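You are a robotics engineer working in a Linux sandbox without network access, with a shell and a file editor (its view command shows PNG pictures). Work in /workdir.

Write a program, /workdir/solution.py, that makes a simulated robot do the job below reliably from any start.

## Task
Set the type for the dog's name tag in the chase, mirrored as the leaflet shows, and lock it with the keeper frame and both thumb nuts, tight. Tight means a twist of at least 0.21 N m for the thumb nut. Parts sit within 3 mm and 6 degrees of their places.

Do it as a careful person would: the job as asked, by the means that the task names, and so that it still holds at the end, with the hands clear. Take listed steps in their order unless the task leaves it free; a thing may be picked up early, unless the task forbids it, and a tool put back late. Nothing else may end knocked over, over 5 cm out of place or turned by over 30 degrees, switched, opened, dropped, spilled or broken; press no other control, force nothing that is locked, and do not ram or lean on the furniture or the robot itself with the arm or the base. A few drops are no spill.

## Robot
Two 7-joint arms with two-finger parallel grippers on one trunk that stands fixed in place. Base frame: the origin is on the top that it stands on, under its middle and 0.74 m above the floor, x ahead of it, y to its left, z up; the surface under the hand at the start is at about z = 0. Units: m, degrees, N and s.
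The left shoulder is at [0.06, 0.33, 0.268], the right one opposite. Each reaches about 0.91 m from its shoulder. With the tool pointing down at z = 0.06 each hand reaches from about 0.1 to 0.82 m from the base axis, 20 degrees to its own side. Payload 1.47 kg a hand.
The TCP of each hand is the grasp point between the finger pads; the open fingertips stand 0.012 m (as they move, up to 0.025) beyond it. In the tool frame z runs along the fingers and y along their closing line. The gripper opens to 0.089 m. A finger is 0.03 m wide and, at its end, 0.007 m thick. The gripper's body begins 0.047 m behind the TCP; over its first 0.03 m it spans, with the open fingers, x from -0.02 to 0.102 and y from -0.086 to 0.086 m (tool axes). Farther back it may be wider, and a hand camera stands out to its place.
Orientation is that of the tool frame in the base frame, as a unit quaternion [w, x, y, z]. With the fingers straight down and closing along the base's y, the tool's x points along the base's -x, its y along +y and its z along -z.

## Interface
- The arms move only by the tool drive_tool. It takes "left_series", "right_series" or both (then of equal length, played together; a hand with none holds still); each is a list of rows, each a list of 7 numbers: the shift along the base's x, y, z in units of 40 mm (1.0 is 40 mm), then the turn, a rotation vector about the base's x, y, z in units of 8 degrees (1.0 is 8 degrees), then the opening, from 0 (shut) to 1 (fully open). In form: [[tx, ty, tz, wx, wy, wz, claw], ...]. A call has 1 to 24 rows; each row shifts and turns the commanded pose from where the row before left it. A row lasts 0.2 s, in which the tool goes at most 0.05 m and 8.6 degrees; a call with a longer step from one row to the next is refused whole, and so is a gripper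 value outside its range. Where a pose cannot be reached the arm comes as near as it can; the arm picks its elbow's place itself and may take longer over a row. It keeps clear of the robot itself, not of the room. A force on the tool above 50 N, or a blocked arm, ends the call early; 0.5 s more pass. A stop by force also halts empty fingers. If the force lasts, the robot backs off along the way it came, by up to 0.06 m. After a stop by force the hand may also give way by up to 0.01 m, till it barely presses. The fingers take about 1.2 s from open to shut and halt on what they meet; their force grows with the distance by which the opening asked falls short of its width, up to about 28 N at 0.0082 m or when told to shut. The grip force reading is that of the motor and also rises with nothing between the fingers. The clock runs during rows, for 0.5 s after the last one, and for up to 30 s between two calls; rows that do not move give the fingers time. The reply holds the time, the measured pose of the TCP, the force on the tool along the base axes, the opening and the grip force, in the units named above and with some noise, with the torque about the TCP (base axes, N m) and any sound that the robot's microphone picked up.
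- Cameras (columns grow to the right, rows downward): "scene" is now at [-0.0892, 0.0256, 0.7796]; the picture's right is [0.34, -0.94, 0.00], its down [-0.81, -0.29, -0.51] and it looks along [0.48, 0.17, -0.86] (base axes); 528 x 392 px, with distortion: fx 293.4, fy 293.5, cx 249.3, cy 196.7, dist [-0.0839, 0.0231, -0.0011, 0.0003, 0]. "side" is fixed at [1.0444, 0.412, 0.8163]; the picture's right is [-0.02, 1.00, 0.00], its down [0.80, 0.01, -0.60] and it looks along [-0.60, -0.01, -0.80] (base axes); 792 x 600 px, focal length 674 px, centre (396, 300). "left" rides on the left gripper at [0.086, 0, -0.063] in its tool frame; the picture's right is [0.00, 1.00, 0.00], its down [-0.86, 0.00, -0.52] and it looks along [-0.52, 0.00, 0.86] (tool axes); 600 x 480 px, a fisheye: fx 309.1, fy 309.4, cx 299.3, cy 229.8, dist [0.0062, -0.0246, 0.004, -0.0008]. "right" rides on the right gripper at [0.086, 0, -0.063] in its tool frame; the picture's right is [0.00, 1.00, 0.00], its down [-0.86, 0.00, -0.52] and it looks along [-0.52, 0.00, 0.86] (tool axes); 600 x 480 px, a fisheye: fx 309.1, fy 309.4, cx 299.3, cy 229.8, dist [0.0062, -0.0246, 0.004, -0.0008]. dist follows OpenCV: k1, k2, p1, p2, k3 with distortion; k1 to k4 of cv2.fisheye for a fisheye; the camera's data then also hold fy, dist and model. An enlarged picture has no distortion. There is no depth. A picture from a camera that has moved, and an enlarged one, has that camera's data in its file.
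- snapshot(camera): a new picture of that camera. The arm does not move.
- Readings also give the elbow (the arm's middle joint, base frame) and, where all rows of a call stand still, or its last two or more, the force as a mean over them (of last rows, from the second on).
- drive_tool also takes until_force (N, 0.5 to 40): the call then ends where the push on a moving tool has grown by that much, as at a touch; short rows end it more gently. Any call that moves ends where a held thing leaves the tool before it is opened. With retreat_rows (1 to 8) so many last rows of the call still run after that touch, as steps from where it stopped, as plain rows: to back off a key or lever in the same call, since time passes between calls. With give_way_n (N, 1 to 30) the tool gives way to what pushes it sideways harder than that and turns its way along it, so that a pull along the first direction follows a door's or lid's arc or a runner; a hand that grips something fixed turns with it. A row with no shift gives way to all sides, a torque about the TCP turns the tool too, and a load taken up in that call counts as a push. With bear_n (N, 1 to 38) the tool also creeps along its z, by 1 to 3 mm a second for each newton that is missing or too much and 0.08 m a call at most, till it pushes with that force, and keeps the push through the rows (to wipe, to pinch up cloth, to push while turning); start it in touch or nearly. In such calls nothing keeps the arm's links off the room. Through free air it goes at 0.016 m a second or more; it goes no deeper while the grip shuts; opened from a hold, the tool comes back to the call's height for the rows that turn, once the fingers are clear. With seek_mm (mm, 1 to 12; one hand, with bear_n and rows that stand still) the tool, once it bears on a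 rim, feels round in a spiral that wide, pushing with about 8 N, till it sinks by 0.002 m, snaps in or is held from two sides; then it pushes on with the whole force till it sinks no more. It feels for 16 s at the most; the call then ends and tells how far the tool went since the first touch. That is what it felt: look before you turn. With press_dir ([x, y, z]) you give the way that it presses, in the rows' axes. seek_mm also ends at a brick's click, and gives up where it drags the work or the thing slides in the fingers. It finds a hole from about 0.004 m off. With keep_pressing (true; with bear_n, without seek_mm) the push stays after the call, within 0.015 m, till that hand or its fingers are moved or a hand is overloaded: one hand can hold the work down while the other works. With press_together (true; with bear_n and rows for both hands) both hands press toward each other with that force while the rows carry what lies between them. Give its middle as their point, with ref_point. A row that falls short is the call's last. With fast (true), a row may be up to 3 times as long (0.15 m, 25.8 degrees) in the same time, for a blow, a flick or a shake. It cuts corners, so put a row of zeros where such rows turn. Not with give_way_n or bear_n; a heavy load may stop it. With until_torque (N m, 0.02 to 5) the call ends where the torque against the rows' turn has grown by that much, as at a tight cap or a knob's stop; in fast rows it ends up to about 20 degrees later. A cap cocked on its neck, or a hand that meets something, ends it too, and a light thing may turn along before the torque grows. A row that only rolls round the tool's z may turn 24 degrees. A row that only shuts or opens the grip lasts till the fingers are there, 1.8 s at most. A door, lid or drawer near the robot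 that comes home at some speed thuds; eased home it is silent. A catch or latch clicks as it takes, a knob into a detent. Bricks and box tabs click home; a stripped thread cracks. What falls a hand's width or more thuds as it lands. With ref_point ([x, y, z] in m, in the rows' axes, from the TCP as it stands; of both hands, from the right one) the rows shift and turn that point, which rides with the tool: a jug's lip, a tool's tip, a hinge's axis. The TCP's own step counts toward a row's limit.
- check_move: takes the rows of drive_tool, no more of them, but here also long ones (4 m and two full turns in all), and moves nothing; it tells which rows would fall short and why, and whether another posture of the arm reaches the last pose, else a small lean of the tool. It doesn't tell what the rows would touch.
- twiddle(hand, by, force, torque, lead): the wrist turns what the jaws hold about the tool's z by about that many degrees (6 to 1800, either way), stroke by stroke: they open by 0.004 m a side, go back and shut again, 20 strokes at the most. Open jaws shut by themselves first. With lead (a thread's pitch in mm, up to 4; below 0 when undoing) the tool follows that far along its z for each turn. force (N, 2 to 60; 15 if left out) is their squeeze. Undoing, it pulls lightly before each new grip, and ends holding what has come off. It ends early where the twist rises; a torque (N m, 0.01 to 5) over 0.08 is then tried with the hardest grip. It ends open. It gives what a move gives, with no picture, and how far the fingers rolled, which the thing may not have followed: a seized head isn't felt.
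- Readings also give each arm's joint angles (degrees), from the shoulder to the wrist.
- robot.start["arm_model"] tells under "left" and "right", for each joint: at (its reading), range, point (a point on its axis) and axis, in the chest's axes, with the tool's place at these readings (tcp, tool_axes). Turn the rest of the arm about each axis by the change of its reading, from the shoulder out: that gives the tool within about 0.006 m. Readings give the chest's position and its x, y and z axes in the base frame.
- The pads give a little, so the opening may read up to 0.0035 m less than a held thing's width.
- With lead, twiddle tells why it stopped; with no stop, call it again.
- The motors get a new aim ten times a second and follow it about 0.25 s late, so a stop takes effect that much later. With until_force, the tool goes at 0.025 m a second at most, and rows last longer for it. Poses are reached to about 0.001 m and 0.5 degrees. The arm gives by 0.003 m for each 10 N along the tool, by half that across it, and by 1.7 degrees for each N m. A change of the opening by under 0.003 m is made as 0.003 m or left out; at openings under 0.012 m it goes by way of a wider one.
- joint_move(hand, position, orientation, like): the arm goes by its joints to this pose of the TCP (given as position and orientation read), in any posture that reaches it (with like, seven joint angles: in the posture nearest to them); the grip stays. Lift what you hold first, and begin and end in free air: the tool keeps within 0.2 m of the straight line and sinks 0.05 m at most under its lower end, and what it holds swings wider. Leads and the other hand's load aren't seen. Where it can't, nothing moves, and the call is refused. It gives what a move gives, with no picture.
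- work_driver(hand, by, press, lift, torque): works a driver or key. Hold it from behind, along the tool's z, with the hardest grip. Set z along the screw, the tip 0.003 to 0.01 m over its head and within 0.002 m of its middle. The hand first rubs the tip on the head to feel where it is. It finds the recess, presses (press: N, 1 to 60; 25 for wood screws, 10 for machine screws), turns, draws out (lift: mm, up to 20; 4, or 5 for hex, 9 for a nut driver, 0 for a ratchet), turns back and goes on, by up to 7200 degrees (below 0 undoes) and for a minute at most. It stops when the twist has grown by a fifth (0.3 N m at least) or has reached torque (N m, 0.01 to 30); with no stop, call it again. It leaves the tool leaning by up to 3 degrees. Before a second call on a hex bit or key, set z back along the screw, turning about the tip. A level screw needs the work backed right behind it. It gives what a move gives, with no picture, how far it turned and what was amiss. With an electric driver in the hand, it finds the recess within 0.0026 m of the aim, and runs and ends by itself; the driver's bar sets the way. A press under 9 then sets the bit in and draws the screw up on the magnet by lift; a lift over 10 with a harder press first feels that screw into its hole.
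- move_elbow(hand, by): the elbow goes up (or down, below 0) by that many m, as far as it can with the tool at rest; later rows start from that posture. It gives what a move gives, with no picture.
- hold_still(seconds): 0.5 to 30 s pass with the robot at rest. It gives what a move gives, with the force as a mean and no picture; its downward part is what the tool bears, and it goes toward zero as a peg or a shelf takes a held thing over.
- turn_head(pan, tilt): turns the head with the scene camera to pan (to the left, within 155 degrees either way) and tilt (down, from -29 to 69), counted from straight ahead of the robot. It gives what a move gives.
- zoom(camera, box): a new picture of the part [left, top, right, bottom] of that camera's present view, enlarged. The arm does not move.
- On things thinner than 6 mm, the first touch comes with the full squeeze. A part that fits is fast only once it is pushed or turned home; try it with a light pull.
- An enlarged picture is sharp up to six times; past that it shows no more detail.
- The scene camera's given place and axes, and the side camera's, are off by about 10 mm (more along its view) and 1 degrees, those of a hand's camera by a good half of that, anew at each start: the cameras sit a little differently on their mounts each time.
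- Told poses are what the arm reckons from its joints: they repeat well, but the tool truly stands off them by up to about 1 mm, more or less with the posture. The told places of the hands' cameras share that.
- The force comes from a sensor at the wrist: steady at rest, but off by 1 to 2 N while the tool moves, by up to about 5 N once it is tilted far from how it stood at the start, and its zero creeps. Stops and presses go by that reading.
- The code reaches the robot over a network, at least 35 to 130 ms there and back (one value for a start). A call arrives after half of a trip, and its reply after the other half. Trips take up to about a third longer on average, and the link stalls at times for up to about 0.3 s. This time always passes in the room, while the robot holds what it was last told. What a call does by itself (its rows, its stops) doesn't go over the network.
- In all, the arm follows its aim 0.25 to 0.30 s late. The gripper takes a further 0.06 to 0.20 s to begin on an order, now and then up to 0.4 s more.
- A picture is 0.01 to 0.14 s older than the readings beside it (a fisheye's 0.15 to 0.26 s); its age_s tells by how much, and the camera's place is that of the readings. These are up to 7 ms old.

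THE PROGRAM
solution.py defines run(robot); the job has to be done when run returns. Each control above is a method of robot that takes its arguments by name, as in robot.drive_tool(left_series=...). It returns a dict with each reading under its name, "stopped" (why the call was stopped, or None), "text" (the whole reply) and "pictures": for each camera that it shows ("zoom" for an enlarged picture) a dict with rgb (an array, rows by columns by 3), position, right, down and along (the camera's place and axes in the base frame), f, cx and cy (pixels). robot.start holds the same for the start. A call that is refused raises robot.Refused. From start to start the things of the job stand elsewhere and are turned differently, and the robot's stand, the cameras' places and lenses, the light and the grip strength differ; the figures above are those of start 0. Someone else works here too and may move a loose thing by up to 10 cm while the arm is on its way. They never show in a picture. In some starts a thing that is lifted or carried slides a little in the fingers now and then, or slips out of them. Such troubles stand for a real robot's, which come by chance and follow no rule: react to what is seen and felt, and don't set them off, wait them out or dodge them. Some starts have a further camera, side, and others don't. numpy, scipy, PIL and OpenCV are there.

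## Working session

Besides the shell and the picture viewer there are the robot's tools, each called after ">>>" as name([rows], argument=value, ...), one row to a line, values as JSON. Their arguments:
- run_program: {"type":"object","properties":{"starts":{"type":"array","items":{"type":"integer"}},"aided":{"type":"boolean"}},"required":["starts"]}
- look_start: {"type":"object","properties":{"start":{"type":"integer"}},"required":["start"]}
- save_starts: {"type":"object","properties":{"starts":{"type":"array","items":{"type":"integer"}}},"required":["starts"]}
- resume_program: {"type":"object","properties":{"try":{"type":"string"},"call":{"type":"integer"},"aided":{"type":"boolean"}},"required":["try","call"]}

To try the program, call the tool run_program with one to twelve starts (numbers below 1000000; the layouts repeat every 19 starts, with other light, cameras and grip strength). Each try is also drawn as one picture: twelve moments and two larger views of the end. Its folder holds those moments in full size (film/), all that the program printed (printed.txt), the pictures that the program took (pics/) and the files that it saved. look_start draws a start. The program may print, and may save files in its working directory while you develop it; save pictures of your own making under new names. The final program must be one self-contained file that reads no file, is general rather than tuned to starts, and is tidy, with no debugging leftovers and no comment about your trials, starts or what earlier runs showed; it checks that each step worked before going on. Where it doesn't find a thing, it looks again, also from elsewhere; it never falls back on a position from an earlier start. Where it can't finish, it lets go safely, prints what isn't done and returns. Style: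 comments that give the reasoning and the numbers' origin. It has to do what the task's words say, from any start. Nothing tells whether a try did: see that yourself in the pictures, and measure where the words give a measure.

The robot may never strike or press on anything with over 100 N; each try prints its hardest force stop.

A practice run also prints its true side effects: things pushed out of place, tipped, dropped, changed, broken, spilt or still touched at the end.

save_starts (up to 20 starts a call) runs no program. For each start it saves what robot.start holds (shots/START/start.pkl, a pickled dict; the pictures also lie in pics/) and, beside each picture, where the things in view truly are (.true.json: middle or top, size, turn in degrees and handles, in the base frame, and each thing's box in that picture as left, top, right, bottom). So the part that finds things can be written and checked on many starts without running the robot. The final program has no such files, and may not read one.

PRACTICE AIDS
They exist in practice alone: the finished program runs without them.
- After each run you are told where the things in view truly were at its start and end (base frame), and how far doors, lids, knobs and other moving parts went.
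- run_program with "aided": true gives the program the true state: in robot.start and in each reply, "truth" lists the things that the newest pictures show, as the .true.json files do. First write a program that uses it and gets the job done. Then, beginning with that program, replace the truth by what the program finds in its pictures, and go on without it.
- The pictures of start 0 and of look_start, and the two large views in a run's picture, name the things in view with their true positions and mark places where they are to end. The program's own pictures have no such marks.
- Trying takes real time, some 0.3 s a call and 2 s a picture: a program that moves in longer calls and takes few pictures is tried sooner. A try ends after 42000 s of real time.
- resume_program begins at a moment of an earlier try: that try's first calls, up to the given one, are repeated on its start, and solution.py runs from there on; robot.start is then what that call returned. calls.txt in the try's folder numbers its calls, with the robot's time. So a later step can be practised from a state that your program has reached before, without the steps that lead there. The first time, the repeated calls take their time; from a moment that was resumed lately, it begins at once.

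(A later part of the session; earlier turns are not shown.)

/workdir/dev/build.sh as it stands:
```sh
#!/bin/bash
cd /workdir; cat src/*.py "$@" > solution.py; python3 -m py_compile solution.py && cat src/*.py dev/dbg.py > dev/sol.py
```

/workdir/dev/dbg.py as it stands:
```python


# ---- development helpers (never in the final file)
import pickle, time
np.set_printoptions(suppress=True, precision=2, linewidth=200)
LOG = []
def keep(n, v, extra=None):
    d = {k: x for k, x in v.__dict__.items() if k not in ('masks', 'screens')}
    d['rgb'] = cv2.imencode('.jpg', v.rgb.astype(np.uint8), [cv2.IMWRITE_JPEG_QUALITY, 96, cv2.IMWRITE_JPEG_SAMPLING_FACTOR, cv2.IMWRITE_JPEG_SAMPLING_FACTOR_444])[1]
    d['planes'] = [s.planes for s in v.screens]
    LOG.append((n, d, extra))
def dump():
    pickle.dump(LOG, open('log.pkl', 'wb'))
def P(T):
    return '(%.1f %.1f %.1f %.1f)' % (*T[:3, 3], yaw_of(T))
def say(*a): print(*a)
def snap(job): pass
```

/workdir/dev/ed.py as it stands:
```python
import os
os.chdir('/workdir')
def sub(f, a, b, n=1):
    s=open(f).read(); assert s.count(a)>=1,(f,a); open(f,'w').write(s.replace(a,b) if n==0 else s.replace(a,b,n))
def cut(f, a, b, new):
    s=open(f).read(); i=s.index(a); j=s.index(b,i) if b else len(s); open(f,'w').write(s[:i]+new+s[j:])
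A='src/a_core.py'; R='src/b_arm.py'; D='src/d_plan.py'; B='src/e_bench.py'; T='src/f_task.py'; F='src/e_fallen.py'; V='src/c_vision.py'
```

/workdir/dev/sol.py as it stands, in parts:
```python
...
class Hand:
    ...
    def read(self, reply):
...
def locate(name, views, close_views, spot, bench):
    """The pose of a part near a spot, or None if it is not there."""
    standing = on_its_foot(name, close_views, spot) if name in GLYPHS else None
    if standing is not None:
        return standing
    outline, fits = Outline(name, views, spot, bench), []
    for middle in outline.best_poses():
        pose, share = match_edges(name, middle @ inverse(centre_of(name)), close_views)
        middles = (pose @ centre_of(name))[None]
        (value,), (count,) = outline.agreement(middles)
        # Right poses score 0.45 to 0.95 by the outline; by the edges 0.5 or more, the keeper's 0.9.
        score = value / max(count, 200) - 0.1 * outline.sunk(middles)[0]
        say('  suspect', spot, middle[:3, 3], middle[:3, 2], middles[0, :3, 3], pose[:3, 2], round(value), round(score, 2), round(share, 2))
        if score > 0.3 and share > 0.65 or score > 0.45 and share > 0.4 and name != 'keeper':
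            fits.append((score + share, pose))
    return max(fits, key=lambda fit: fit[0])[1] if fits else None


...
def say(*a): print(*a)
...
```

View /workdir/dev/v.png

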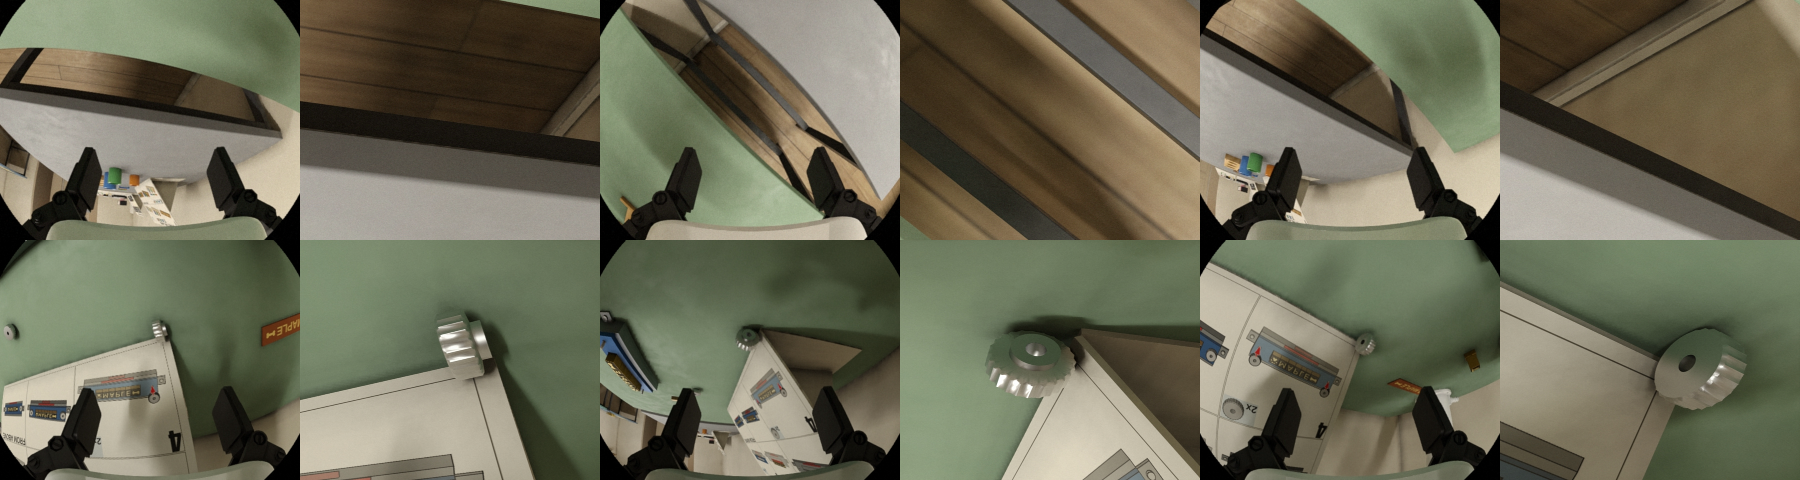

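```bash
cd /workdir; python3 - <<'E'
import glob,re
for f in sorted(glob.glob('runs/04[2-9]_*/say.txt')):
    L=open(f).read().splitlines(); out=[]; cur={}
    for i,l in enumerate(L):
        if 'suspect' in l:
            k=l.split(']')[0]; a=l.split(); cur.setdefault(k,[]).append((float(a[-2]),float(a[-1]),i))
    for k,v in cur.items():
        b=max(v,key=lambda t:t[0]+t[1])
        nxt=next((l for l in L[v[-1][2]:] if 'gripped' in l),'')
        out.append((b[0],b[1],nxt.split('gripped')[-1].split()[0] if nxt else ''))
    if out: print(f.split('/')[1],out)
E
grep -v "tracked\|stroke\|stud" runs/045_start56/say.txt | grep -B6 -A25 "met something" | cut -c1-200
```

```text
042_start41 [(0.55, 0.62, '22.1'), (0.57, 0.61, '22.1'), (0.42, 0.3, '28.1'), (0.3, 0.27, '28.1')]
042_start42 [(0.9, 0.59, '35.6'), (0.89, 0.6, '22.0'), (0.83, 0.75, '27.900000000000002')]
042_start43 [(0.88, 0.97, '49.9')]
042_start45 [(0.91, 0.6, '22.0'), (0.94, 0.64, '22.0'), (0.98, 0.47, '27.599999999999998'), (0.82, 0.61, '28.0'), (0.94, 0.73, '27.3')]
042_start46 [(0.84, 0.54, '35.6'), (0.89, 0.66, '24.8'), (0.44, 0.37, '22.0'), (-0.06, 0.45, '22.0'), (0.52, 0.51, '22.0')]
042_start47 [(0.9, 0.63, '35.6'), (0.93, 0.65, '22.0'), (0.91, 0.7, '27.5')]
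042_start48 [(0.53, 0.48, '13.100000000000001'), (0.85, 0.96, '13.100000000000001'), (0.85, 0.9, '49.9'), (0.91, 0.92, '13.100000000000001')]
043_start49 [(0.47, 0.79, '26.0'), (0.85, 0.72, '22.1'), (0.68, 0.76, '35.7'), (0.73, 0.71, '22.1'), (0.82, 0.68, '0.0'), (0.54, 0.69, '22.1'), (0.9, 0.73, '26.0'), (0.88, 0.59, '26.0'), (0.75, 0.66, '35.7'), (0.81, 0.6, '14.1'), (0.88, 0.74, '22.1')]
043_start50 [(0.9, 0.71, '22.1'), (0.88, 0.63, '22.1')]
043_start54 [(0.94, 0.74, '36.0'), (0.93, 0.74, '24.8'), (0.93, 0.69, '22.0'), (0.94, 0.71, '22.0'), (0.92, 0.91, '50.0')]
045_start56 [(0.93, 0.78, '15.7'), (0.79, 0.66, '25.9'), (0.89, 0.66, '21.9'), (0.88, 0.68, '21.9'), (0.85, 0.94, '50.0')]
045_start57 [(0.17, 0.32, '0.0'), (0.47, 0.43, '0.0'), (0.51, 0.44, '0.0'), (0.51, 0.4, '0.0'), (0.49, 0.41, '0.0'), (0.28, 0.36, '22.0')]
045_start60 [(0.46, 0.77, '28.1')]
045_start63 [(0.89, 0.71, '26.1'), (0.85, 0.7, '21.9'), (0.67, 0.33, ''), (0.67, 0.32, ''), (0.62, 0.33, ''), (0.59, 0.34, ''), (0.39, 0.27, ''), (0.45, 0.32, ''), (0.31, 0.34, ''), (0.34, 0.27, ''), (0.19, 0.27, ''), (0.4, 0.3, ''), (0.26, 0.24, ''), (0.49, 0.34, ''), (0.32, 0.64, ''), (0.31, 0.29, ''), (0.82, 0.17, ''), (0.66, 0.35, ''), (0.66, 0.34, ''), (0.67, 0.31, ''), (0.59, 0.34, ''), (0.38, 0.29, ''), (0.77, 0.23, ''), (0.15, 0.33, ''), (0.42, 0.3, ''), (0.23, 0.26, ''), (0.36, 0.32, ''), (0.38, 0.26, ''), (0.83, 0.14, ''), (0.33, 0.3, ''), (0.57, 0.32, ''), (0.65, 0.32, ''), (0.63, 0.32, ''), (0.25, 0.38, ''), (0.37, 0.3, ''), (0.3, 0.64, ''), (0.35, 0.26, ''), (0.35, 0.33, ''), (0.34, 0.32, ''), (0.21, 0.27, ''), (0.77, 0.17, ''), (0.3, 0.3, '')]
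045_start64 [(0.93, 0.67, '22.0'), (0.88, 0.66, '22.0')]
045_start66 [(0.54, 0.28, '16.8'), (0.64, 0.33, '16.8')]
[523 761s L140] keeper right [ 0.    0.   24.59  0.   -0.   -1.   50.  ] 26 True (320.2 -202.8 22.4 -44.9) [0. 0. 1.]
[525 769s L141]   at grasp (632.2 -349.0 10.9 133.5) (632.4 -349.2 11.5 133.5) 0.94
[528 772s L142]   gripped 50.0 (-0.6 0.0 -0.3 -0.2) 0.92
[534 781s L144]   chase (319.9 -203.6 21.7 -45.2)
[537 784s L146]   chase (319.7 -203.5 21.3 -45.2)
[538 785s L146]   STOP drive_tool stopped in row 2 (right hand): the held thing left the tool; the commanded pose is now the measured one
[538 785s L146]   TROUBLE the keeper met something above its place
[538 785s L146] ADV 7  
[539 787s L146]   recover 0.0 (334.7 -189.2 77.2 -45.1)
[551 810s L149]   votes [ 383.   -128.31    6.  ] 0.13980429786670248
[563 828s L155]   ways [0.94 0.94]
[563 828s L155]   suspect [ 383.   -128.31    6.  ] [ 390.42 -136.58    3.24] [ 0.02  0.02 -1.  ] [ 389.59 -138.22    1.71] [-0.01 -0.01 -1.  ] 629 0.85 0.94
[563 828s L155]   ways [0.94 0.94]
[563 828s L155]   suspect [ 383.   -128.31    6.  ] [ 390.29 -136.4     4.74] [ 0.05  0.04 -1.  ] [ 389.56 -138.18    1.72] [0.01 0.01 1.  ] 629 0.85 0.94
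[563 828s L155]   ways [0.94 0.94]
[563 828s L155]   suspect [ 383.   -128.31    6.  ] [ 390.89 -137.38    3.89] [0.02 0.01 1.  ] [ 389.58 -138.21    1.71] [0.01 0.01 1.  ] 629 0.85 0.94
[563 828s L155] ADV 7  doubt
[568 844s L156]   set bone (0.9 0.2 0.0 -0.2) 1.0
[569 844s L157]   set E (0.5 -0.3 0.0 0.2) 1.0
[570 844s L158]   set L (0.4 -0.3 0.0 -0.1) 1.0
[571 844s L159]   set P (0.2 0.0 0.0 -0.2) 1.0
[572 844s L160]   set A (0.2 0.1 0.0 -0.4) 1.0
[573 844s L161]   set M (-0.1 0.2 0.0 -0.6) 1.0
[574 844s L162]   set paw (0.6 -0.0 0.0 -0.6) 1.0
[574 844s L162] ADV 7  
[581 852s L164] keeper left [ 0.    0.   24.59  0.   -0.   -1.   50.  ] 18 True (320.2 -202.8 22.4 -44.9) [0. 0. 1.]
[583 859s L165]   at grasp (391.2 -138.6 0.1 -46.6) (390.6 -137.8 0.3 -46.6) 0.85
[586 862s L166]   gripped 50.0 (-0.3 0.1 -0.2 -0.1) 0.84
[591 867s L168]   chase (320.3 -204.0 22.3 -45.4)
[594 870s L170]   chase (320.3 -204.0 22.2 -45.4)
[598 874s L172]   in True (-0.3 0.5 24.3 -0.1) [-0.3  0.3 -1.3]
[603 879s L174]   in True (0.1 0.2 24.2 -0.1) [-0.1  0.  -1.2]
```

```bash
cd /workdir; grep -A22 "581 852s" runs/045_start56/say.txt | cut -c1-200; echo; for f in runs/04[2-5]_*/say.txt; do echo $f $(awk '/^\S+ \S+ \S+ keeper/{k=1} /^\S+ \S+ \S+ nut/{k=0} k&&/  in /{printf "%s %s %s | ", $6,$7,$8}' $f); done; sed -n 1,60p src/c_vision.py
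```

```text
[581 852s L164] keeper left [ 0.    0.   24.59  0.   -0.   -1.   50.  ] 18 True (320.2 -202.8 22.4 -44.9) [0. 0. 1.]
[583 859s L165]   at grasp (391.2 -138.6 0.1 -46.6) (390.6 -137.8 0.3 -46.6) 0.85
[586 862s L166]   gripped 50.0 (-0.3 0.1 -0.2 -0.1) 0.84
[590 867s L167]   tracked [ 0.07 -0.   -0.28 -0.   -0.55  0.05] 0.82
[591 867s L168]   chase (320.3 -204.0 22.3 -45.4)
[593 870s L169]   tracked [ 0.08 -0.06 -0.18 -0.   -0.64  0.05] 0.82
[594 870s L170]   chase (320.3 -204.0 22.2 -45.4)
[596 873s L171]   tracked [ 0.05 -0.04 -0.45 -0.   -0.38  0.07] 0.82
[598 874s L172]   tracked [ 0.02 -0.08 -0.36 -0.   -0.15  0.05] 0.9
[598 874s L172]   in True (-0.3 0.5 24.3 -0.1) [-0.3  0.3 -1.3]
[601 877s L173]   tracked [ 0.04 -0.05 -0.43 -0.   -0.26  0.07] 0.79
[603 879s L174]   tracked [ 0.02 -0.09 -0.4  -0.   -0.15  0.03] 0.88
[603 879s L174]   in True (0.1 0.2 24.2 -0.1) [-0.1  0.  -1.2]
[606 882s L175]   tracked [ 0.04 -0.06 -0.42  0.   -0.26  0.05] 0.78
[608 886s L176]   tracked [ 0.06 -0.13 -0.14  0.   -0.46 -0.02] 0.97
[608 886s L176]   in True (0.7 -0.4 0.4 0.1) [-0.71  1.14  3.4 ]
[611 889s L177]   set (1.0 -0.3 0.0 0.0) 0.64
[611 889s L177] ADV 8  
[618 897s L179] nut right [ 0.    0.   27.76  0.   -0.   -1.   28.  ] 23 True (249.5 -132.4 30.4 175.1) [0. 0. 1.]
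[620 901s L180]   at grasp (489.9 -316.1 0.0 0.0) (489.5 -316.3 -0.6 0.0) 1.0
[623 904s L181]   gripped 28.1 (-0.3 -0.0 -0.3 -0.2) 1.0
[628 912s L182]   stud (247.7 -133.2 22.4 -44.9) 0.96
[630 914s L183]   stud (247.5 -132.7 22.4 -44.9) 1.0

runs/042_start41/say.txt (-0.6 -0.2 2.0 |
runs/042_start42/say.txt (0.1 -0.3 0.6 |
runs/042_start43/say.txt (0.3 -0.4 0.3 |
runs/042_start44/say.txt (0.6 -0.5 0.3 |
runs/042_start45/say.txt (-0.5 -0.5 0.1 |
runs/042_start46/say.txt (0.6 0.5 0.7 |
runs/042_start47/say.txt (-0.0 -0.1 0.4 |
runs/042_start48/say.txt (0.5 -0.2 0.1 |
runs/043_start48/say.txt (-0.2 -0.0 0.9 |
runs/043_start49/say.txt (-0.3 -0.3 0.2 |
runs/043_start50/say.txt (-0.6 -0.1 0.2 |
runs/043_start51/say.txt (-0.4 0.3 0.9 |
runs/043_start52/say.txt (0.4 -0.1 0.8 |
runs/043_start53/say.txt (0.1 0.0 0.8 |
runs/043_start54/say.txt (0.2 0.1 0.2 |
runs/043_start55/say.txt (-0.0 0.3 1.0 |
runs/045_start56/say.txt (-0.3 0.5 24.3 | (0.1 0.2 24.2 | (0.7 -0.4 0.4 |
runs/045_start57/say.txt (0.7 -0.4 0.4 |
runs/045_start58/say.txt (-0.5 0.1 0.8 |
runs/045_start59/say.txt (-0.8 -0.2 0.9 |
runs/045_start60/say.txt (-0.6 0.2 0.9 |
runs/045_start61/say.txt (0.1 -0.4 0.9 |
runs/045_start62/say.txt (0.7 -0.2 0.8 |
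runs/045_start63/say.txt
runs/045_start64/say.txt (-0.2 -0.3 -0.6 |
runs/045_start65/say.txt (0.2 -0.3 0.6 |
runs/045_start66/say.txt (-0.5 -0.1 0.8 |
runs/045_start67/say.txt (-0.1 0.1 1.2 |

# ---------------------------------------------------------------- the parts
# Sizes were measured in enlarged hand-camera pictures and by touch. A loose part's frame
# lies in the middle of its underside. The chase's lies in the middle of its top, with x
# along the slot and the red FRONT stripe toward -y; a set block has the chase's axes.

ROW = ('bone', 'E', 'L', 'P', 'A', 'M', 'paw')  # the leaflet's order, seen from the front
WIDTH = {'bone': 25, 'E': 15.5, 'L': 14, 'P': 17, 'A': 19, 'M': 21, 'paw': 22, 'T': 18}
BLOCK_HEIGHT, BODY_HEIGHT, BODY_DEPTH, FOOT_DEPTH, FOOT_HEIGHT = 35.6, 33.7, 21.7, 25.7, 9.6
CHASE_HEIGHT, HALF_LENGTH, SLOT_LENGTH, SLOT_WIDTH, SLOT_DEPTH = 22.0, 113.25, 135.5, 26.3, 10.0
STUD_X, STUD_HEIGHT, PITCH = 99.75, 22.0, 1.0
KEEPER_WIDTH, KEEPER_HEIGHT, REST_HEIGHT = 50.0, 8.0, 12.0
NUT_WIDTH, NUT_HEIGHT, BOSS_HEIGHT = 28.0, 14.0, 5.0

# The raised, mirrored faces as strokes with round ends: (radius, corner, corner, ...).
GLYPHS = {
    'E': [(1.5, (-4.2, 6.8), (4.2, 6.8), (4.2, -6.8), (-4.2, -6.8)), (1.5, (-3.05, 0), (4.2, 0))],
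    'L': [(1.5, (3.7, 6.8), (3.7, -6.8), (-3.7, -6.8))],
    'P': [(1.5, (4.55, -6.8), (4.55, 6.8), (-0.6, 6.8), (-2.5, 6.3), (-3.85, 4.9), (-4.35, 3.0),
           (-3.85, 1.15), (-2.5, -0.25), (-0.6, -0.75), (4.55, -0.75))],
    'A': [(1.5, (-5.8, -6.8), (0, 6.8), (5.8, -6.8)), (1.5, (-4, -2.8), (4, -2.8))],
    'M': [(1.5, (-6.55, -6.8), (-6.55, 6.8), (0, -3.0), (6.55, 6.8), (6.55, -6.8))],
    'T': [(1.5, (-5.15, 6.8), (5.15, 6.8)), (1.5, (0, 6.8), (0, -6.8))],
    'bone': [(3.1, (-6.85, 0), (6.85, 0))] + [(3.07, (x, y), (x, y)) for x in (-6.85, 6.85) for y in (-2.2, 2.2)],
    'paw': [(r, (s * x, y), (s * x, y)) for s in (-1, 1)
            for r, x, y in ((2.3, 2.64, 6.8), (2.2, 6.5, 2.0), (3.85, 0, -1.55), (3.1, 2.85, -4.65))],
}


def glyph_distance(name, xy):
    """Distance from a glyph's outline, below zero inside it."""
    best = np.full(xy.shape[:-1], np.inf)
    for radius, *corners in GLYPHS[name]:
        for a, b in zip(np.array(corners), np.array(corners[1:])):
            t = np.clip((xy - a) @ (b - a) / ((b - a) @ (b - a) + 1e-9), 0, 1)
            best = np.minimum(best, np.linalg.norm(xy - a - t[..., None] * (b - a), axis=-1) - radius)
    return best


def face_pattern(name, per_mm):
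    """Points on the top of a block or nut, and how bright each one is."""
    half = (9, 9) if name == 'nut' else (WIDTH[name] / 2 - 0.7, BODY_DEPTH / 2 - 0.6)
    xy = np.dstack(np.meshgrid(*[np.arange(-int(h * per_mm), int(h * per_mm) + 1) / per_mm for h in half]))
    inside = np.linalg.norm(xy, axis=2) - 3.3 if name == 'nut' else -glyph_distance(name, xy)
    return xy, np.clip(0.5 + inside / 1.2, 0, 1).astype(np.float32)


def glyph_edges(name):
    xy = face_pattern(name, 10)[0]
    distance = glyph_distance(name, xy)
    contours = cv2.findContours((distance < 0).astype(np.uint8), cv2.RETR_LIST, cv2.CHAIN_APPROX_NONE)[0]
    col, row = np.vstack([c[::8, 0] for c in contours]).T
    normal = np.dstack(np.gradient(distance, 0.1)[::-1])[row, col]
    points = xy[row, col] - normal * distance[row, col, None]
    model = np.c_[points, np.full(len(row), BLOCK_HEIGHT), -normal[:, 1], normal[:, 0], 0 * row]
    return model[np.linalg.norm(normal, axis=1) > 0.97]  # leaves out the inner corners


def wall_edges(name):
    """The lines across a block's walls: the black plate's rim, the foot's top and its bottom."""
```

```bash
cd /workdir/dev && python3 - <<'E'
from ed import *
sub(F,"        if score > 0.3 and share > 0.65 or score > 0.45 and share > 0.4 and name != 'keeper':","        if score > 0.3 and share > (0.65 if name == 'keeper' else 0.45) and score + share > 1.1:")
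sub(F,"""        # Right poses score 0.45 to 0.95 by the outline; by the edges 0.5 or more, the keeper's 0.9.
""","""        # Right poses score 0.45 to 0.98 by the outline and as much by the edges (the keeper's
        # 0.9), but are never poor in both.
""")
E
echo '{"resume":"/workdir/runs/045_start63/state_226.pkl","until":3}' > cfg.json; cd ..; dev/build.sh dev/dbg.py dev/r5.py
```

```text
(no output)
```

>>> resume_program(try="045_start63", call=226)

```text
start 63: the program ran to its end; ended at 499 s after 127 calls; force stops 0; side effects: none; picture: runs/046_start63/film.png
truly, at the start (base frame, m): paw block middle [0.226, 0.144, 0.018], turned -105.0 degrees; letter m block middle [0.153, -0.134, 0.018], turned -171.0 degrees; letter a block middle [0.358, -0.114, 0.018], turned -57.0 degrees; letter p block middle [-0.033, 0.112, 0.018], turned 100.0 degrees; letter l block middle [0.246, 0.025, 0.018], turned -64.0 degrees; letter e block middle [0.167, 0.001, 0.018], turned 145.0 degrees; bone block middle [0.118, 0.195, 0.018], turned 55.0 degrees; keeper frame middle [0.634, -0.378, 0.016], turned -62.0 degrees; thumb nut middle [0.448, -0.321, 0.007], turned -131.0 degrees; thumb nut middle [0.422, -0.193, 0.007], turned 179.0 degrees; leaflet middle [0.595, -0.009, 0.133], turned -33.0 degrees; leather name tag middle [0.249, 0.235, 0.002], turned -39.0 degrees; frame rest middle [0.634, -0.378, 0.006], turned -62.0 degrees; letter t block middle [0.17, 0.081, 0.018], turned -43.0 degrees
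truly, at the end (base frame, m): paw block middle [0.226, 0.144, 0.018], turned -105.0 degrees; letter m block middle [0.153, -0.134, 0.018], turned -171.0 degrees; letter a block middle [0.358, -0.114, 0.018], turned -57.0 degrees; letter p block middle [-0.033, 0.112, 0.018], turned 100.0 degrees; letter l block middle [0.305, -0.189, 0.03], turned -45.0 degrees; letter e block middle [0.295, -0.179, 0.03], turned -45.0 degrees; bone block middle [0.28, -0.165, 0.03], turned 135.0 degrees; keeper frame middle [0.634, -0.378, 0.016], turned -62.0 degrees; thumb nut middle [0.448, -0.321, 0.007], turned -131.0 degrees; thumb nut middle [0.422, -0.193, 0.007], turned 179.0 degrees
DONE 3 []
real 222
```

```bash
cd /workdir; cut -c1-200 runs/046_start63/say.txt | grep -v "ways\|tracked" | head -50; grep -B25 -A3 "ADV" runs/045_start63/say.txt | grep -B22 "^\[226" | cut -c1-200 | tail -24
```

```text
[226 0s L0] ADV 0  
[227 296s L0]   recover 0.0 (283.0 -167.3 79.3 -44.3)
[238 316s L3]   votes [ 280.82 -165.17   20.  ] 0.5533453042826433
[252 339s L9]   on its foot 0.65 False
[252 339s L9]   suspect [ 280.82 -165.17   20.  ] [ 287.22 -163.81   32.13] [0.32 0.34 0.88] [ 286.95 -165.13   32.53] [0.28 0.27 0.92] 690 0.79 0.77
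[252 339s L9]   suspect [ 280.82 -165.17   20.  ] [ 287.84 -163.94   28.09] [0.65 0.69 0.33] [ 289.57 -162.13   29.88] [-0.58 -0.6  -0.56] 265 0.2 0.39
[252 339s L9]   suspect [ 280.82 -165.17   20.  ] [ 285.09 -166.58   29.99] [-0.17 -0.12 -0.98] [ 286.45 -165.71   29.65] [-0.2  -0.19 -0.96] 544 0.37 0.47
[252 339s L9]   suspect [ 280.82 -165.17   20.  ] [ 286.33 -167.05   23.07] [ 0.74 -0.67 -0.  ] [ 287.56 -165.34   23.84] [-0.7   0.71 -0.09] 352 -0.14 0.3
[252 339s L9] ADV 0  doubt
[258 374s L9] bone left [-0.    6.73 36.51  0.   -0.5  -0.87 24.6 ] 35 False (242.3 -280.7 0.0 45.1) [0. 0. 1.]
[260 379s L9]   gripped 24.9 24.6
[265 390s L9]   down True [ 0.07 -1.16  0.62] [ 0.  -0.2 -0.2]
[267 393s L9] ADV 0  doubt
[267 393s L9] ADV 0  
[273 400s L11] bone left [ 0.    0.   38.57  0.   -0.   -1.   21.7 ] 21 True (280.8 -163.8 12.4 -44.9) [0. 0. 1.]
[275 405s L12]   at grasp (242.7 -280.9 0.0 45.0) (242.4 -281.0 -0.5 44.9) 0.99
[278 408s L13]   gripped 21.9 (0.1 -0.0 -0.8 0.1) 0.97
[283 414s L15]   chase (320.1 -204.2 22.4 -45.0)
[286 417s L17]   chase (320.0 -203.9 22.2 -45.0)
[290 421s L19]   in False (0.1 -0.1 -0.4 -0.4) [-0.34  0.36  1.65]
[291 423s L19]   slid False (-0.6 -0.3 -0.5 -0.3)
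[294 427s L20]   set bone (0.5 -0.0 0.0 -0.2) 0.99
[294 427s L20] ADV 1  
[303 438s L22] E right [ 9.35 -0.   38.57  0.    0.   -1.   21.7 ] 30 True (295.1 -178.1 12.4 -44.9) [0. 0. 1.]
[305 442s L23]   at grasp (167.7 0.7 0.0 144.6) (167.7 0.6 0.3 144.6) 1.0
[308 445s L24]   gripped 21.9 (0.2 -0.1 0.0 -0.0) 1.0
[313 454s L26]   chase (319.3 -203.3 21.9 -45.1)
[316 457s L28]   chase (319.4 -203.3 21.8 -45.0)
[320 461s L30]   in True (0.4 0.4 0.3 0.0) [-1.48 -1.53  7.03]
[321 463s L30]   slid False (-0.4 0.6 0.8 0.0)
[324 466s L31]   set E (0.1 0.6 -0.0 -0.0) 1.0
[324 466s L31] ADV 2  
[329 469s L33] L right [10.1  -0.   38.57  0.    0.   -1.   21.7 ] 31 True (305.6 -188.5 12.4 -44.9) [0. 0. 1.]
[331 473s L34]   at grasp (245.9 25.1 0.0 -64.2) (246.1 24.8 -0.8 -64.4) 0.95
[334 476s L35]   gripped 21.9 (0.7 -0.1 -0.8 0.0) 0.9
[339 481s L37]   chase (319.3 -203.5 21.9 -45.1)
[342 484s L39]   chase (319.5 -203.6 21.9 -45.1)
[346 488s L41]   in False (0.3 0.5 -0.7 0.0) [ 0.59 -0.69  2.21]
[347 490s L41]   slid True (0.6 0.1 -0.9 0.0)
[350 493s L42]   set L (0.0 0.2 0.0 -0.0) 1.0
[164 168s L16]   gripped 26.1 25.7
[169 179s L16]   down True [ 0.02 -0.66 -0.92] [ 0.   0.1 -1.9]
[171 182s L16] ADV 0 lost 
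[181 200s L19]   votes [ 235.16 -274.26   13.  ] 0.870683681912382
[193 215s L25]   on its foot 0.65 False
[193 215s L25]   ways [0.7  0.61 0.7  0.61 0.45 0.45 0.44 0.44]
[193 215s L25]   suspect [ 235.16 -274.26   13.  ] [ 232.67 -271.87   11.43] [-0.71  0.7  -0.01] [ 233.2  -272.44   10.85] [-0.71  0.7  -0.01] 936 0.85 0.7
[193 215s L25]   ways [0.7  0.61 0.7  0.61 0.44 0.44 0.45 0.45]
[193 215s L25]   suspect [ 235.16 -274.26   13.  ] [ 232.55 -271.3    11.79] [-0.71  0.7   0.02] [ 233.21 -272.44   10.85] [-0.71  0.7  -0.01] 936 0.85 0.7
[193 215s L25]   ways [0.61 0.7  0.63 0.7  0.46 0.45 0.44 0.41]
[193 215s L25]   suspect [ 235.16 -274.26   13.  ] [ 232.56 -272.07   11.18] [-0.71  0.7  -0.04] [ 233.21 -272.44   10.85] [-0.71  0.7  -0.01] 936 0.85 0.7
[193 215s L25] ADV 0  
[197 242s L25] bone left [20.9  -0.   36.57 -0.93  0.   -0.37 21.7 ] 45 False (281.2 -319.6 0.0 135.1) [0. 0. 1.]
[199 247s L25]   gripped 21.9 21.7
[206 263s L25]   down True [ 0.45 -1.3  -0.03] [ 0.   0.8 -0.6]
[208 266s L25] ADV 0  
[215 278s L27] bone left [ 0.    0.   38.57  0.   -0.   -1.   21.7 ] 21 True (280.8 -163.8 12.4 -44.9) [0. 0. 1.]
[217 282s L28]   at grasp (279.9 -319.0 0.0 135.1) (279.7 -319.2 0.5 134.4) 0.99
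[220 285s L29]   gripped 21.9 (0.1 0.2 0.5 -0.7) 0.94
[224 292s L30]   tracked [-0.   -0.02  0.06  0.    0.    0.41] 0.99
[225 292s L31]   chase (319.9 -203.8 22.2 -45.0)
[226 294s L31]   STOP drive_tool stopped in row 3 (left hand): the held thing left the tool; the commanded pose is now the measured one
[226 294s L31]   TROUBLE the bone met something above its place
[226 294s L31] ADV 0  
```

```bash
cd /workdir; echo '{}' > dev/cfg.json; sed -n 60,300p src/c_vision.py; echo ------; grep -n '.\{119,\}' src/*.py | grep -v "say("
```

```text
    """The lines across a block's walls: the black plate's rim, the foot's top and its bottom."""
    half = WIDTH[name] / 2
    return np.vstack([rectangle(half - 0.72, BODY_DEPTH / 2 - 0.72, BODY_HEIGHT, 16, 16),
                      *[rectangle(half, FOOT_DEPTH / 2, z, 16, 16) for z in (10.1, 0.5)]])


WALLS = {name: wall_edges(name) for name in GLYPHS}
EDGES = {name: glyph_edges(name) for name in GLYPHS}
EDGES['nut'] = np.vstack([circle(3.3, NUT_HEIGHT, 24), circle(13.2, NUT_HEIGHT, 48)])
# The plates' edges are rounded and show 0.4 to 0.5 mm inside their sizes.
EDGES['keeper'] = np.vstack([rectangle(112.7, 24.55, 7.6, 36, 10), rectangle(68.4, 11.6, 7.6, 20, 8),
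                             circle(3.6, 7.6, 8, STUD_X), circle(3.6, 7.6, 8, -STUD_X)])
EDGES['chase'] = np.vstack([rectangle(112.7, 34.6, 0, 40, 14), lines(
    ((-50, -27.95, 0), (50, -27.95, 0), 24), ((-49.7, -29, 0), (-49.7, -34, 0), 8), ((49.7, -29, 0), (49.7, -34, 0), 8))])


def size_of(name):
    if name in GLYPHS:
        return WIDTH[name], FOOT_DEPTH, BLOCK_HEIGHT
    return (NUT_WIDTH, NUT_WIDTH, NUT_HEIGHT) if name == 'nut' else (2 * HALF_LENGTH, KEEPER_WIDTH, KEEPER_HEIGHT)


def corners_of(name, pose, margin=0.0):
    x, y, z = size_of(name)
    return apply(pose, grid([-x / 2 - margin, x / 2 + margin], [-y / 2 - margin, y / 2 + margin], [0, z]))


def place_in_row(name):
    """A block's pose in the chase's frame. The row is packed from the slot's left end,
    which leaves 2 mm of play for the last block."""
    before = sum(WIDTH[other] for other in ROW[:ROW.index(name)])
    return shift(before + WIDTH[name] / 2 - SLOT_LENGTH / 2, 0, -SLOT_DEPTH)


class Part:
    """A loose thing, where it was last seen, how sure that is and by how much it may be off."""

    def __init__(self, name, pose, score=1.0, error=18):
        self.name, self.pose, self.score, self.error = name, pose, score, error

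    @property
    def is_standing(self):
        """Upright on the table, or the keeper on its rest."""
        height, tilt = (REST_HEIGHT, 1.5) if self.name == 'keeper' else (0, 8)
        return self.pose[2, 3] < height + 3 and self.pose[2, 2] > np.cos(np.radians(tilt))


# ---------------------------------------------------------------- finding them

def blobs(mask, plane, per_mm, close=1.0):
    """The patches of a mask made by View.flat: (pose, length, width, area) of each."""
    size = 2 * int(close * per_mm) + 1
    mask = cv2.morphologyEx((mask > 0.5).astype(np.uint8), cv2.MORPH_CLOSE, np.ones((size, size)))
    for contour in cv2.findContours(mask, cv2.RETR_EXTERNAL, cv2.CHAIN_APPROX_SIMPLE)[0]:
        middle, (a, b), angle = cv2.minAreaRect(contour)
        x, y = (np.array(middle) - len(mask) // 2) / per_mm
        yield (plane @ level(x, y, 0, angle if a >= b else angle + 90), max(a, b) / per_mm,
               min(a, b) / per_mm, cv2.contourArea(contour) / per_mm ** 2)


def peaks(image, floor, radius):
    """Local maxima of a View.flat image, strongest first, in pixels from its middle."""
    image = image.copy()
    while True:
        _, value, _, spot = cv2.minMaxLoc(image)
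        if value < floor:
            return
        cv2.circle(image, spot, int(radius), -1.0, -1)
        yield np.array(spot) - len(image) // 2, value


def share_in(view, mask, points):
    return float(view.sample(view.project(points)[None], mask).mean())


PATTERNS = {name: face_pattern(name, 1.5)[1] for name in (*GLYPHS, 'nut')}


def match(image, name):
    """Normalised correlation with a part's top. A chequer of 2 grey levels is laid over
    the picture, so that featureless patches score nothing."""
    chequer = np.indices(image.shape).sum(0) % 2 * 4 - 2
    return cv2.matchTemplate(image + chequer.astype(np.float32), PATTERNS[name], cv2.TM_CCOEFF_NORMED)


def read_glyph(view, plane, names=GLYPHS, half=28):
    """The glyph that best matches near a plane's origin: score, name and its face's pose."""
    wide = view.flat(plane, 1.42 * half, 1.5, view.rgb[..., :2].mean(2))
    middle, keep = len(wide) // 2, int(half * 1.5)
    best = (-1.0, None, None)
    for angle in range(0, 360, 6):
        turned = cv2.warpAffine(wide, cv2.getRotationMatrix2D((middle, middle), angle, 1), wide.shape)
        turned = turned[middle - keep:middle + keep + 1, middle - keep:middle + keep + 1]
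        for name in names:
            scores = match(turned, name)
            _, score, _, spot = cv2.minMaxLoc(scores)
            if score > best[0]:
                x, y = (np.array(spot) - np.array(scores.shape[::-1]) // 2) / 1.5
                best = score, name, plane @ turn(z=angle) @ shift(x, y)
    return best


def find_blocks(view, centre, half):
    """Standing blocks. The leather tag bears the same signs, but on brown, not on black,
    and has no brass sides; so brass is looked for first and then read."""
    masks, plane = view.masks, level(*centre, BLOCK_HEIGHT)
    brass = cv2.GaussianBlur(view.flat(plane @ shift(z=-14), half, 1.0, masks['brass']), (0, 0), 8)
    brass[brass < cv2.dilate(brass, np.ones((15, 15)))] = 0
    for spot, _ in peaks(brass, 0.25, 22):
        near = plane @ shift(*spot)
        if share_in(view, masks['brass'], apply(near, circle(42, -10, 24)[:, :3])) > 0.45:
            continue  # the wooden floor
        score, name, face = read_glyph(view, near)
        xy, bright = face_pattern(name, 1.0)
        colours = view.sample(view.project(apply(face, np.dstack([xy, 0 * bright]))))
        ground, sign = np.median(colours[bright < 0.1], 0), np.median(colours[bright > 0.9], 0)
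        if score > 0.78 and (ground[0] + 8) / (ground[1] + 8) < 1.25 * (sign[0] + 8) / (sign[1] + 8):
            yield Part(name, face @ shift(z=-BLOCK_HEIGHT), score)


def find_nuts(view, centre, half):
    """A nut is a grey disc with a dark hole, and table round it. Being polished, it may
    take on the table's green; then its hole has to be quite black."""
    masks, plane = view.masks, level(*centre, NUT_HEIGHT)
    grey = view.rgb.mean(2)
    for spot, score in peaks(match(view.flat(plane, half + 9, 1.5, grey), 'nut'), 0.8, 20):
        top = plane @ shift(*spot / 1.5)
        hole, disc, around = (apply(top, circle(r, z, 24)[:, :3]) for r, z in ((1, 0), (9.5, 0), (23, -7)))
        darkness = share_in(view, grey, hole) / share_in(view, grey, disc)
        colours = ('blue', 'red', 'brass') if darkness < 0.15 else ('blue', 'red', 'brass', 'table')
        if (darkness < 0.6 and sum(share_in(view, masks[colour], disc) for colour in colours) < 0.3
                and share_in(view, masks['table'], around) > 0.45):
            yield Part('nut', top @ shift(z=-NUT_HEIGHT), score)


def find_keeper(view, centre, half):
    """The keeper is the one long blue thing. An end may be out of sight, so its edges
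    decide where it lies along its length, and whether on its rest or on the table."""
    plane = level(*centre, REST_HEIGHT + KEEPER_HEIGHT)
    for pose, length, width, _ in blobs(view.flat(plane, half, 1.0, view.masks['blue']), plane, 1.0, 4):
        if 150 < length < 260 and 40 < width < 75:
            slack = max(HALF_LENGTH - length / 2, 0) + 16
            eye = apply(inverse(pose), view.pose[:3, 3])
            changes = [shift(x, y, -KEEPER_HEIGHT) @ shift(*(-eye * drop / eye[2]))
                       for x, y, drop in grid(np.arange(-slack, slack, 1.5), [-4, -2, 0, 2, 4], [0, REST_HEIGHT])]
            yield Part('keeper', likeliest(view, pose, EDGES['keeper'], changes, 0.8), 1.0 if length > 205 else 0.9)


def scan(view, centre, half):
    """All loose parts that a picture shows within a square on the table."""
    return [*find_blocks(view, centre, half), *find_nuts(view, centre, half)]


def find_chase(view, centre, half):
    """The chase's pose from its red stripe; the grey body lies behind the stripe."""
    masks, plane = view.masks, level(*centre, CHASE_HEIGHT)
    body, beyond = grid(range(-100, 101, 20), [-20, 0, 25], [0]), grid(range(-100, 101, 20), [-55, 65], [0])
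    best, found = 1.2, None
    for stripe, length, width, _ in blobs(view.flat(plane, half, 1.0, masks['red']), plane, 1.0):
        if 80 < length < 120 and width < 22:
            for flip in (0, 180):
                pose = stripe @ turn(z=flip) @ shift(y=31.5)
                score = (1 - share_in(view, masks['table'] + masks['brass'], apply(pose, body))
                         + share_in(view, masks['table'], apply(pose, beyond)))
                if score > best:
                    best, found = score, pose
    return found


def find_leaflet(views, guess, reach, spin):
    """The easel's pose, within reach and spin of a guess: the middle of the sheet's lower
    edge, with y pointing behind it. The sheet (420 wide, rising 265 over 134) is laid
    where it has most paper just inside its outline and table just outside."""
    contrasts = []
    for view in views:
        table, grey = view.masks['table'], view.rgb.mean(2)
        paper = np.clip(grey / np.median(grey[table > 0]) - 0.5, 0, 1) * (1 - table)
        contrasts.append(cv2.GaussianBlur(paper - table, (0, 0), 1.0))
    slope = np.array([[1, 0, 0], [0, 134 / 297, 265 / 297], [0, 0, 0]])

    def best(pose, reach, step, spin, spin_step):
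        inner = np.vstack([grid(range(-200, 201, 25), [step], [0]),
                           grid([step - 210, 210 - step], range(20, 291, 30), [0])]) @ slope
        outer = np.vstack([grid(range(-200, 201, 25), [-step], [0]),
                           grid([-step - 210, 210 + step], range(10, 131, 30), [0]) @ slope])
        ticks = np.arange(-reach, reach + 1, step)
        spots, options = grid(ticks, ticks, [0])[:, None] + pose[:3, 3], []
        for yaw in yaw_of(pose) + np.arange(-spin, spin + 0.1, spin_step):
            value = sum(sign * view.sample(view.project(apply(turn(z=yaw), points) + spots), contrast).mean(1)
                        for view, contrast in zip(views, contrasts) for sign, points in ((1, inner), (-1, outer)))
            options.append((value.max(), *spots[value.argmax(), 0, :2], yaw))
        value, x, y, yaw = max(options)
        return value, level(x, y, 0, yaw)

    value, pose = best(guess, reach, 10, spin, 3)
    return best(pose, 12, 4, 3, 1)[1] if value > 0.8 else None


def visible_edges(name, pose, view):
    """The edges of a part that one view shows well. A glyph's walls are almost as bright
    as its face, so edges whose wall is turned to the camera are left out; so are edges
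    seen at a grazing angle, where a small error of height makes a large one of place."""
    eye = apply(inverse(pose), view.pose[:3, 3])

    def facing(model, least, most):
        sight = eye - model[:, :3]
        slope = (sight[:, 0] * model[:, 4] - sight[:, 1] * model[:, 3]) / np.maximum(sight[:, 2], 1)
        return model[(slope > least) & (slope < most)]

    if name == 'stud':  # its flat end, 4 mm across, and its two flanks
        flanks = [3 * side * np.array([-eye[1], eye[0]]) / np.hypot(*eye[:2]) for side in (-1, 1)]
        model = np.vstack([circle(2, STUD_HEIGHT, 20), lines(*[((*f, 10), (*f, 19), 14) for f in flanks])])
    elif name in GLYPHS:
        model = np.vstack([facing(EDGES[name], -2.5, 0.12), facing(WALLS[name], 0.3, np.inf)])
    else:
        model = facing(EDGES[name], -1.6, 1.6)
    points = apply(pose, model[:, :3])
    return model[view.shows(view.project(points), 8) & view.sees(points)]


def refine(name, pose, views, spread, reaches):
    """Fit a part to those of its edges that the pictures show."""
    sightings = [(view, visible_edges(name, pose, view)) for view in views]
    sightings = [(view, model) for view, model in sightings if len(model) >= 10]
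    return fit_edges(sightings, pose, spread, reaches) if sightings else (pose, 0.0)


def pinpoint(name, pose, view, reach):
    """Fit an upright part of known height that lies within reach of a pose."""
    ticks = np.arange(-reach, reach + 0.1, 0.5)
    pose = likeliest(view, pose, visible_edges(name, pose, view), [shift(*d) for d in grid(ticks, ticks, [0])], 0.3)
    return refine(name, pose, [view], [1, 1, 0, 0, 0, 3 * (name not in ('nut', 'stud'))], [0.9, 0.5])


def track(name, pose, view):
    """Fit a gripped part anew. One picture can hardly tell a shift along its line of sight,
    so the fit allows only what the pads do: the part slides down, and the long keeper tips."""
    drops = [shift(z=-drop) for drop in np.arange(-1.2, 12, 0.4)]
    pose = likeliest(view, pose, visible_edges(name, pose, view), drops, 0.3)
    return refine(name, pose, [view], [0, 0.3, 2, 0, 0.7 * (name == 'keeper'), name != 'nut'], [1.2, 0.8, 0.5])
------
src/c_vision.py:73:    ((-50, -27.95, 0), (50, -27.95, 0), 24), ((-49.7, -29, 0), (-49.7, -34, 0), 8), ((49.7, -29, 0), (49.7, -34, 0), 8))])
src/e_bench.py:107:        points = apply(pose, grid(np.linspace(-x / 2 - 25, x / 2 + 25, int(x / 10) + 6), np.linspace(-y / 2 - 25, y / 2 + 25, 9), [0]))
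src/e_fallen.py:61:            normal = np.where(flat[..., None], [0, 0, 1], np.dstack([x, y, 0 * z]) / (np.hypot(x, y)[..., None] + 1e-9))
src/e_fallen.py:64:            clues = np.where(np.hypot(x, y) < 3.3, 3 * self.dark, np.where(upward, self.plain, 0.3 * np.maximum(self.plain, 0)))
src/e_fallen.py:89:    votes = gaussian_filter(votes, [0.7, *[spread / (ticks[1] - ticks[0])] * 2], mode=['reflect', 'constant', 'constant'])
src/e_fallen.py:255:                ] + [(shift(x, y, KEEPER_HEIGHT / 2), 13.2, (12, 4), []) for x in (0, -40, 40) for y in (-18.4, 18.4)]  # its rails
src/e_fallen.py:257:        return [(level(0, 0, (BOSS_HEIGHT + NUT_HEIGHT) / 2, yaw), NUT_WIDTH, (4, 4.5), []) for yaw in range(0, 180, 30)
src/e_fallen.py:292:        costs = np.where((gap > 1.3) & (cover > 0.25), 80 * np.maximum(0.7 - cover, 0) - 3 * np.minimum(gap, 4) - cover, np.inf)
src/f_task.py:101:                    best = min(best, (cost + self.onward(name, pose, place, solids), pose), key=lambda option: option[0])
src/f_task.py:303:                part = Part(name, pose @ shift(z=KEEPER_HEIGHT) @ DOWN if name == 'keeper' and pose[2, 2] < 0 else pose)
src/f_task.py:314:        if self.examine(name, near[:2, 3]) or apart(near, bench.chase) > 60 and self.examine(name, bench.chase[:2, 3]):
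src/f_task.py:435:            if views and not hand.move(*[move.tool(chase @ shift(*aside, z) @ place) for z in (RISE, low)], until_force=4):
src/f_task.py:448:            while not hand.move(move.tool(chase @ shift(dx, dy, start) @ place), until_force=5) or not self.check_hold(move):
src/f_task.py:705:    print('Not done: ' + '; '.join(undone) if undone else 'Done: the type is set and locked, and both nuts are tight.')
```

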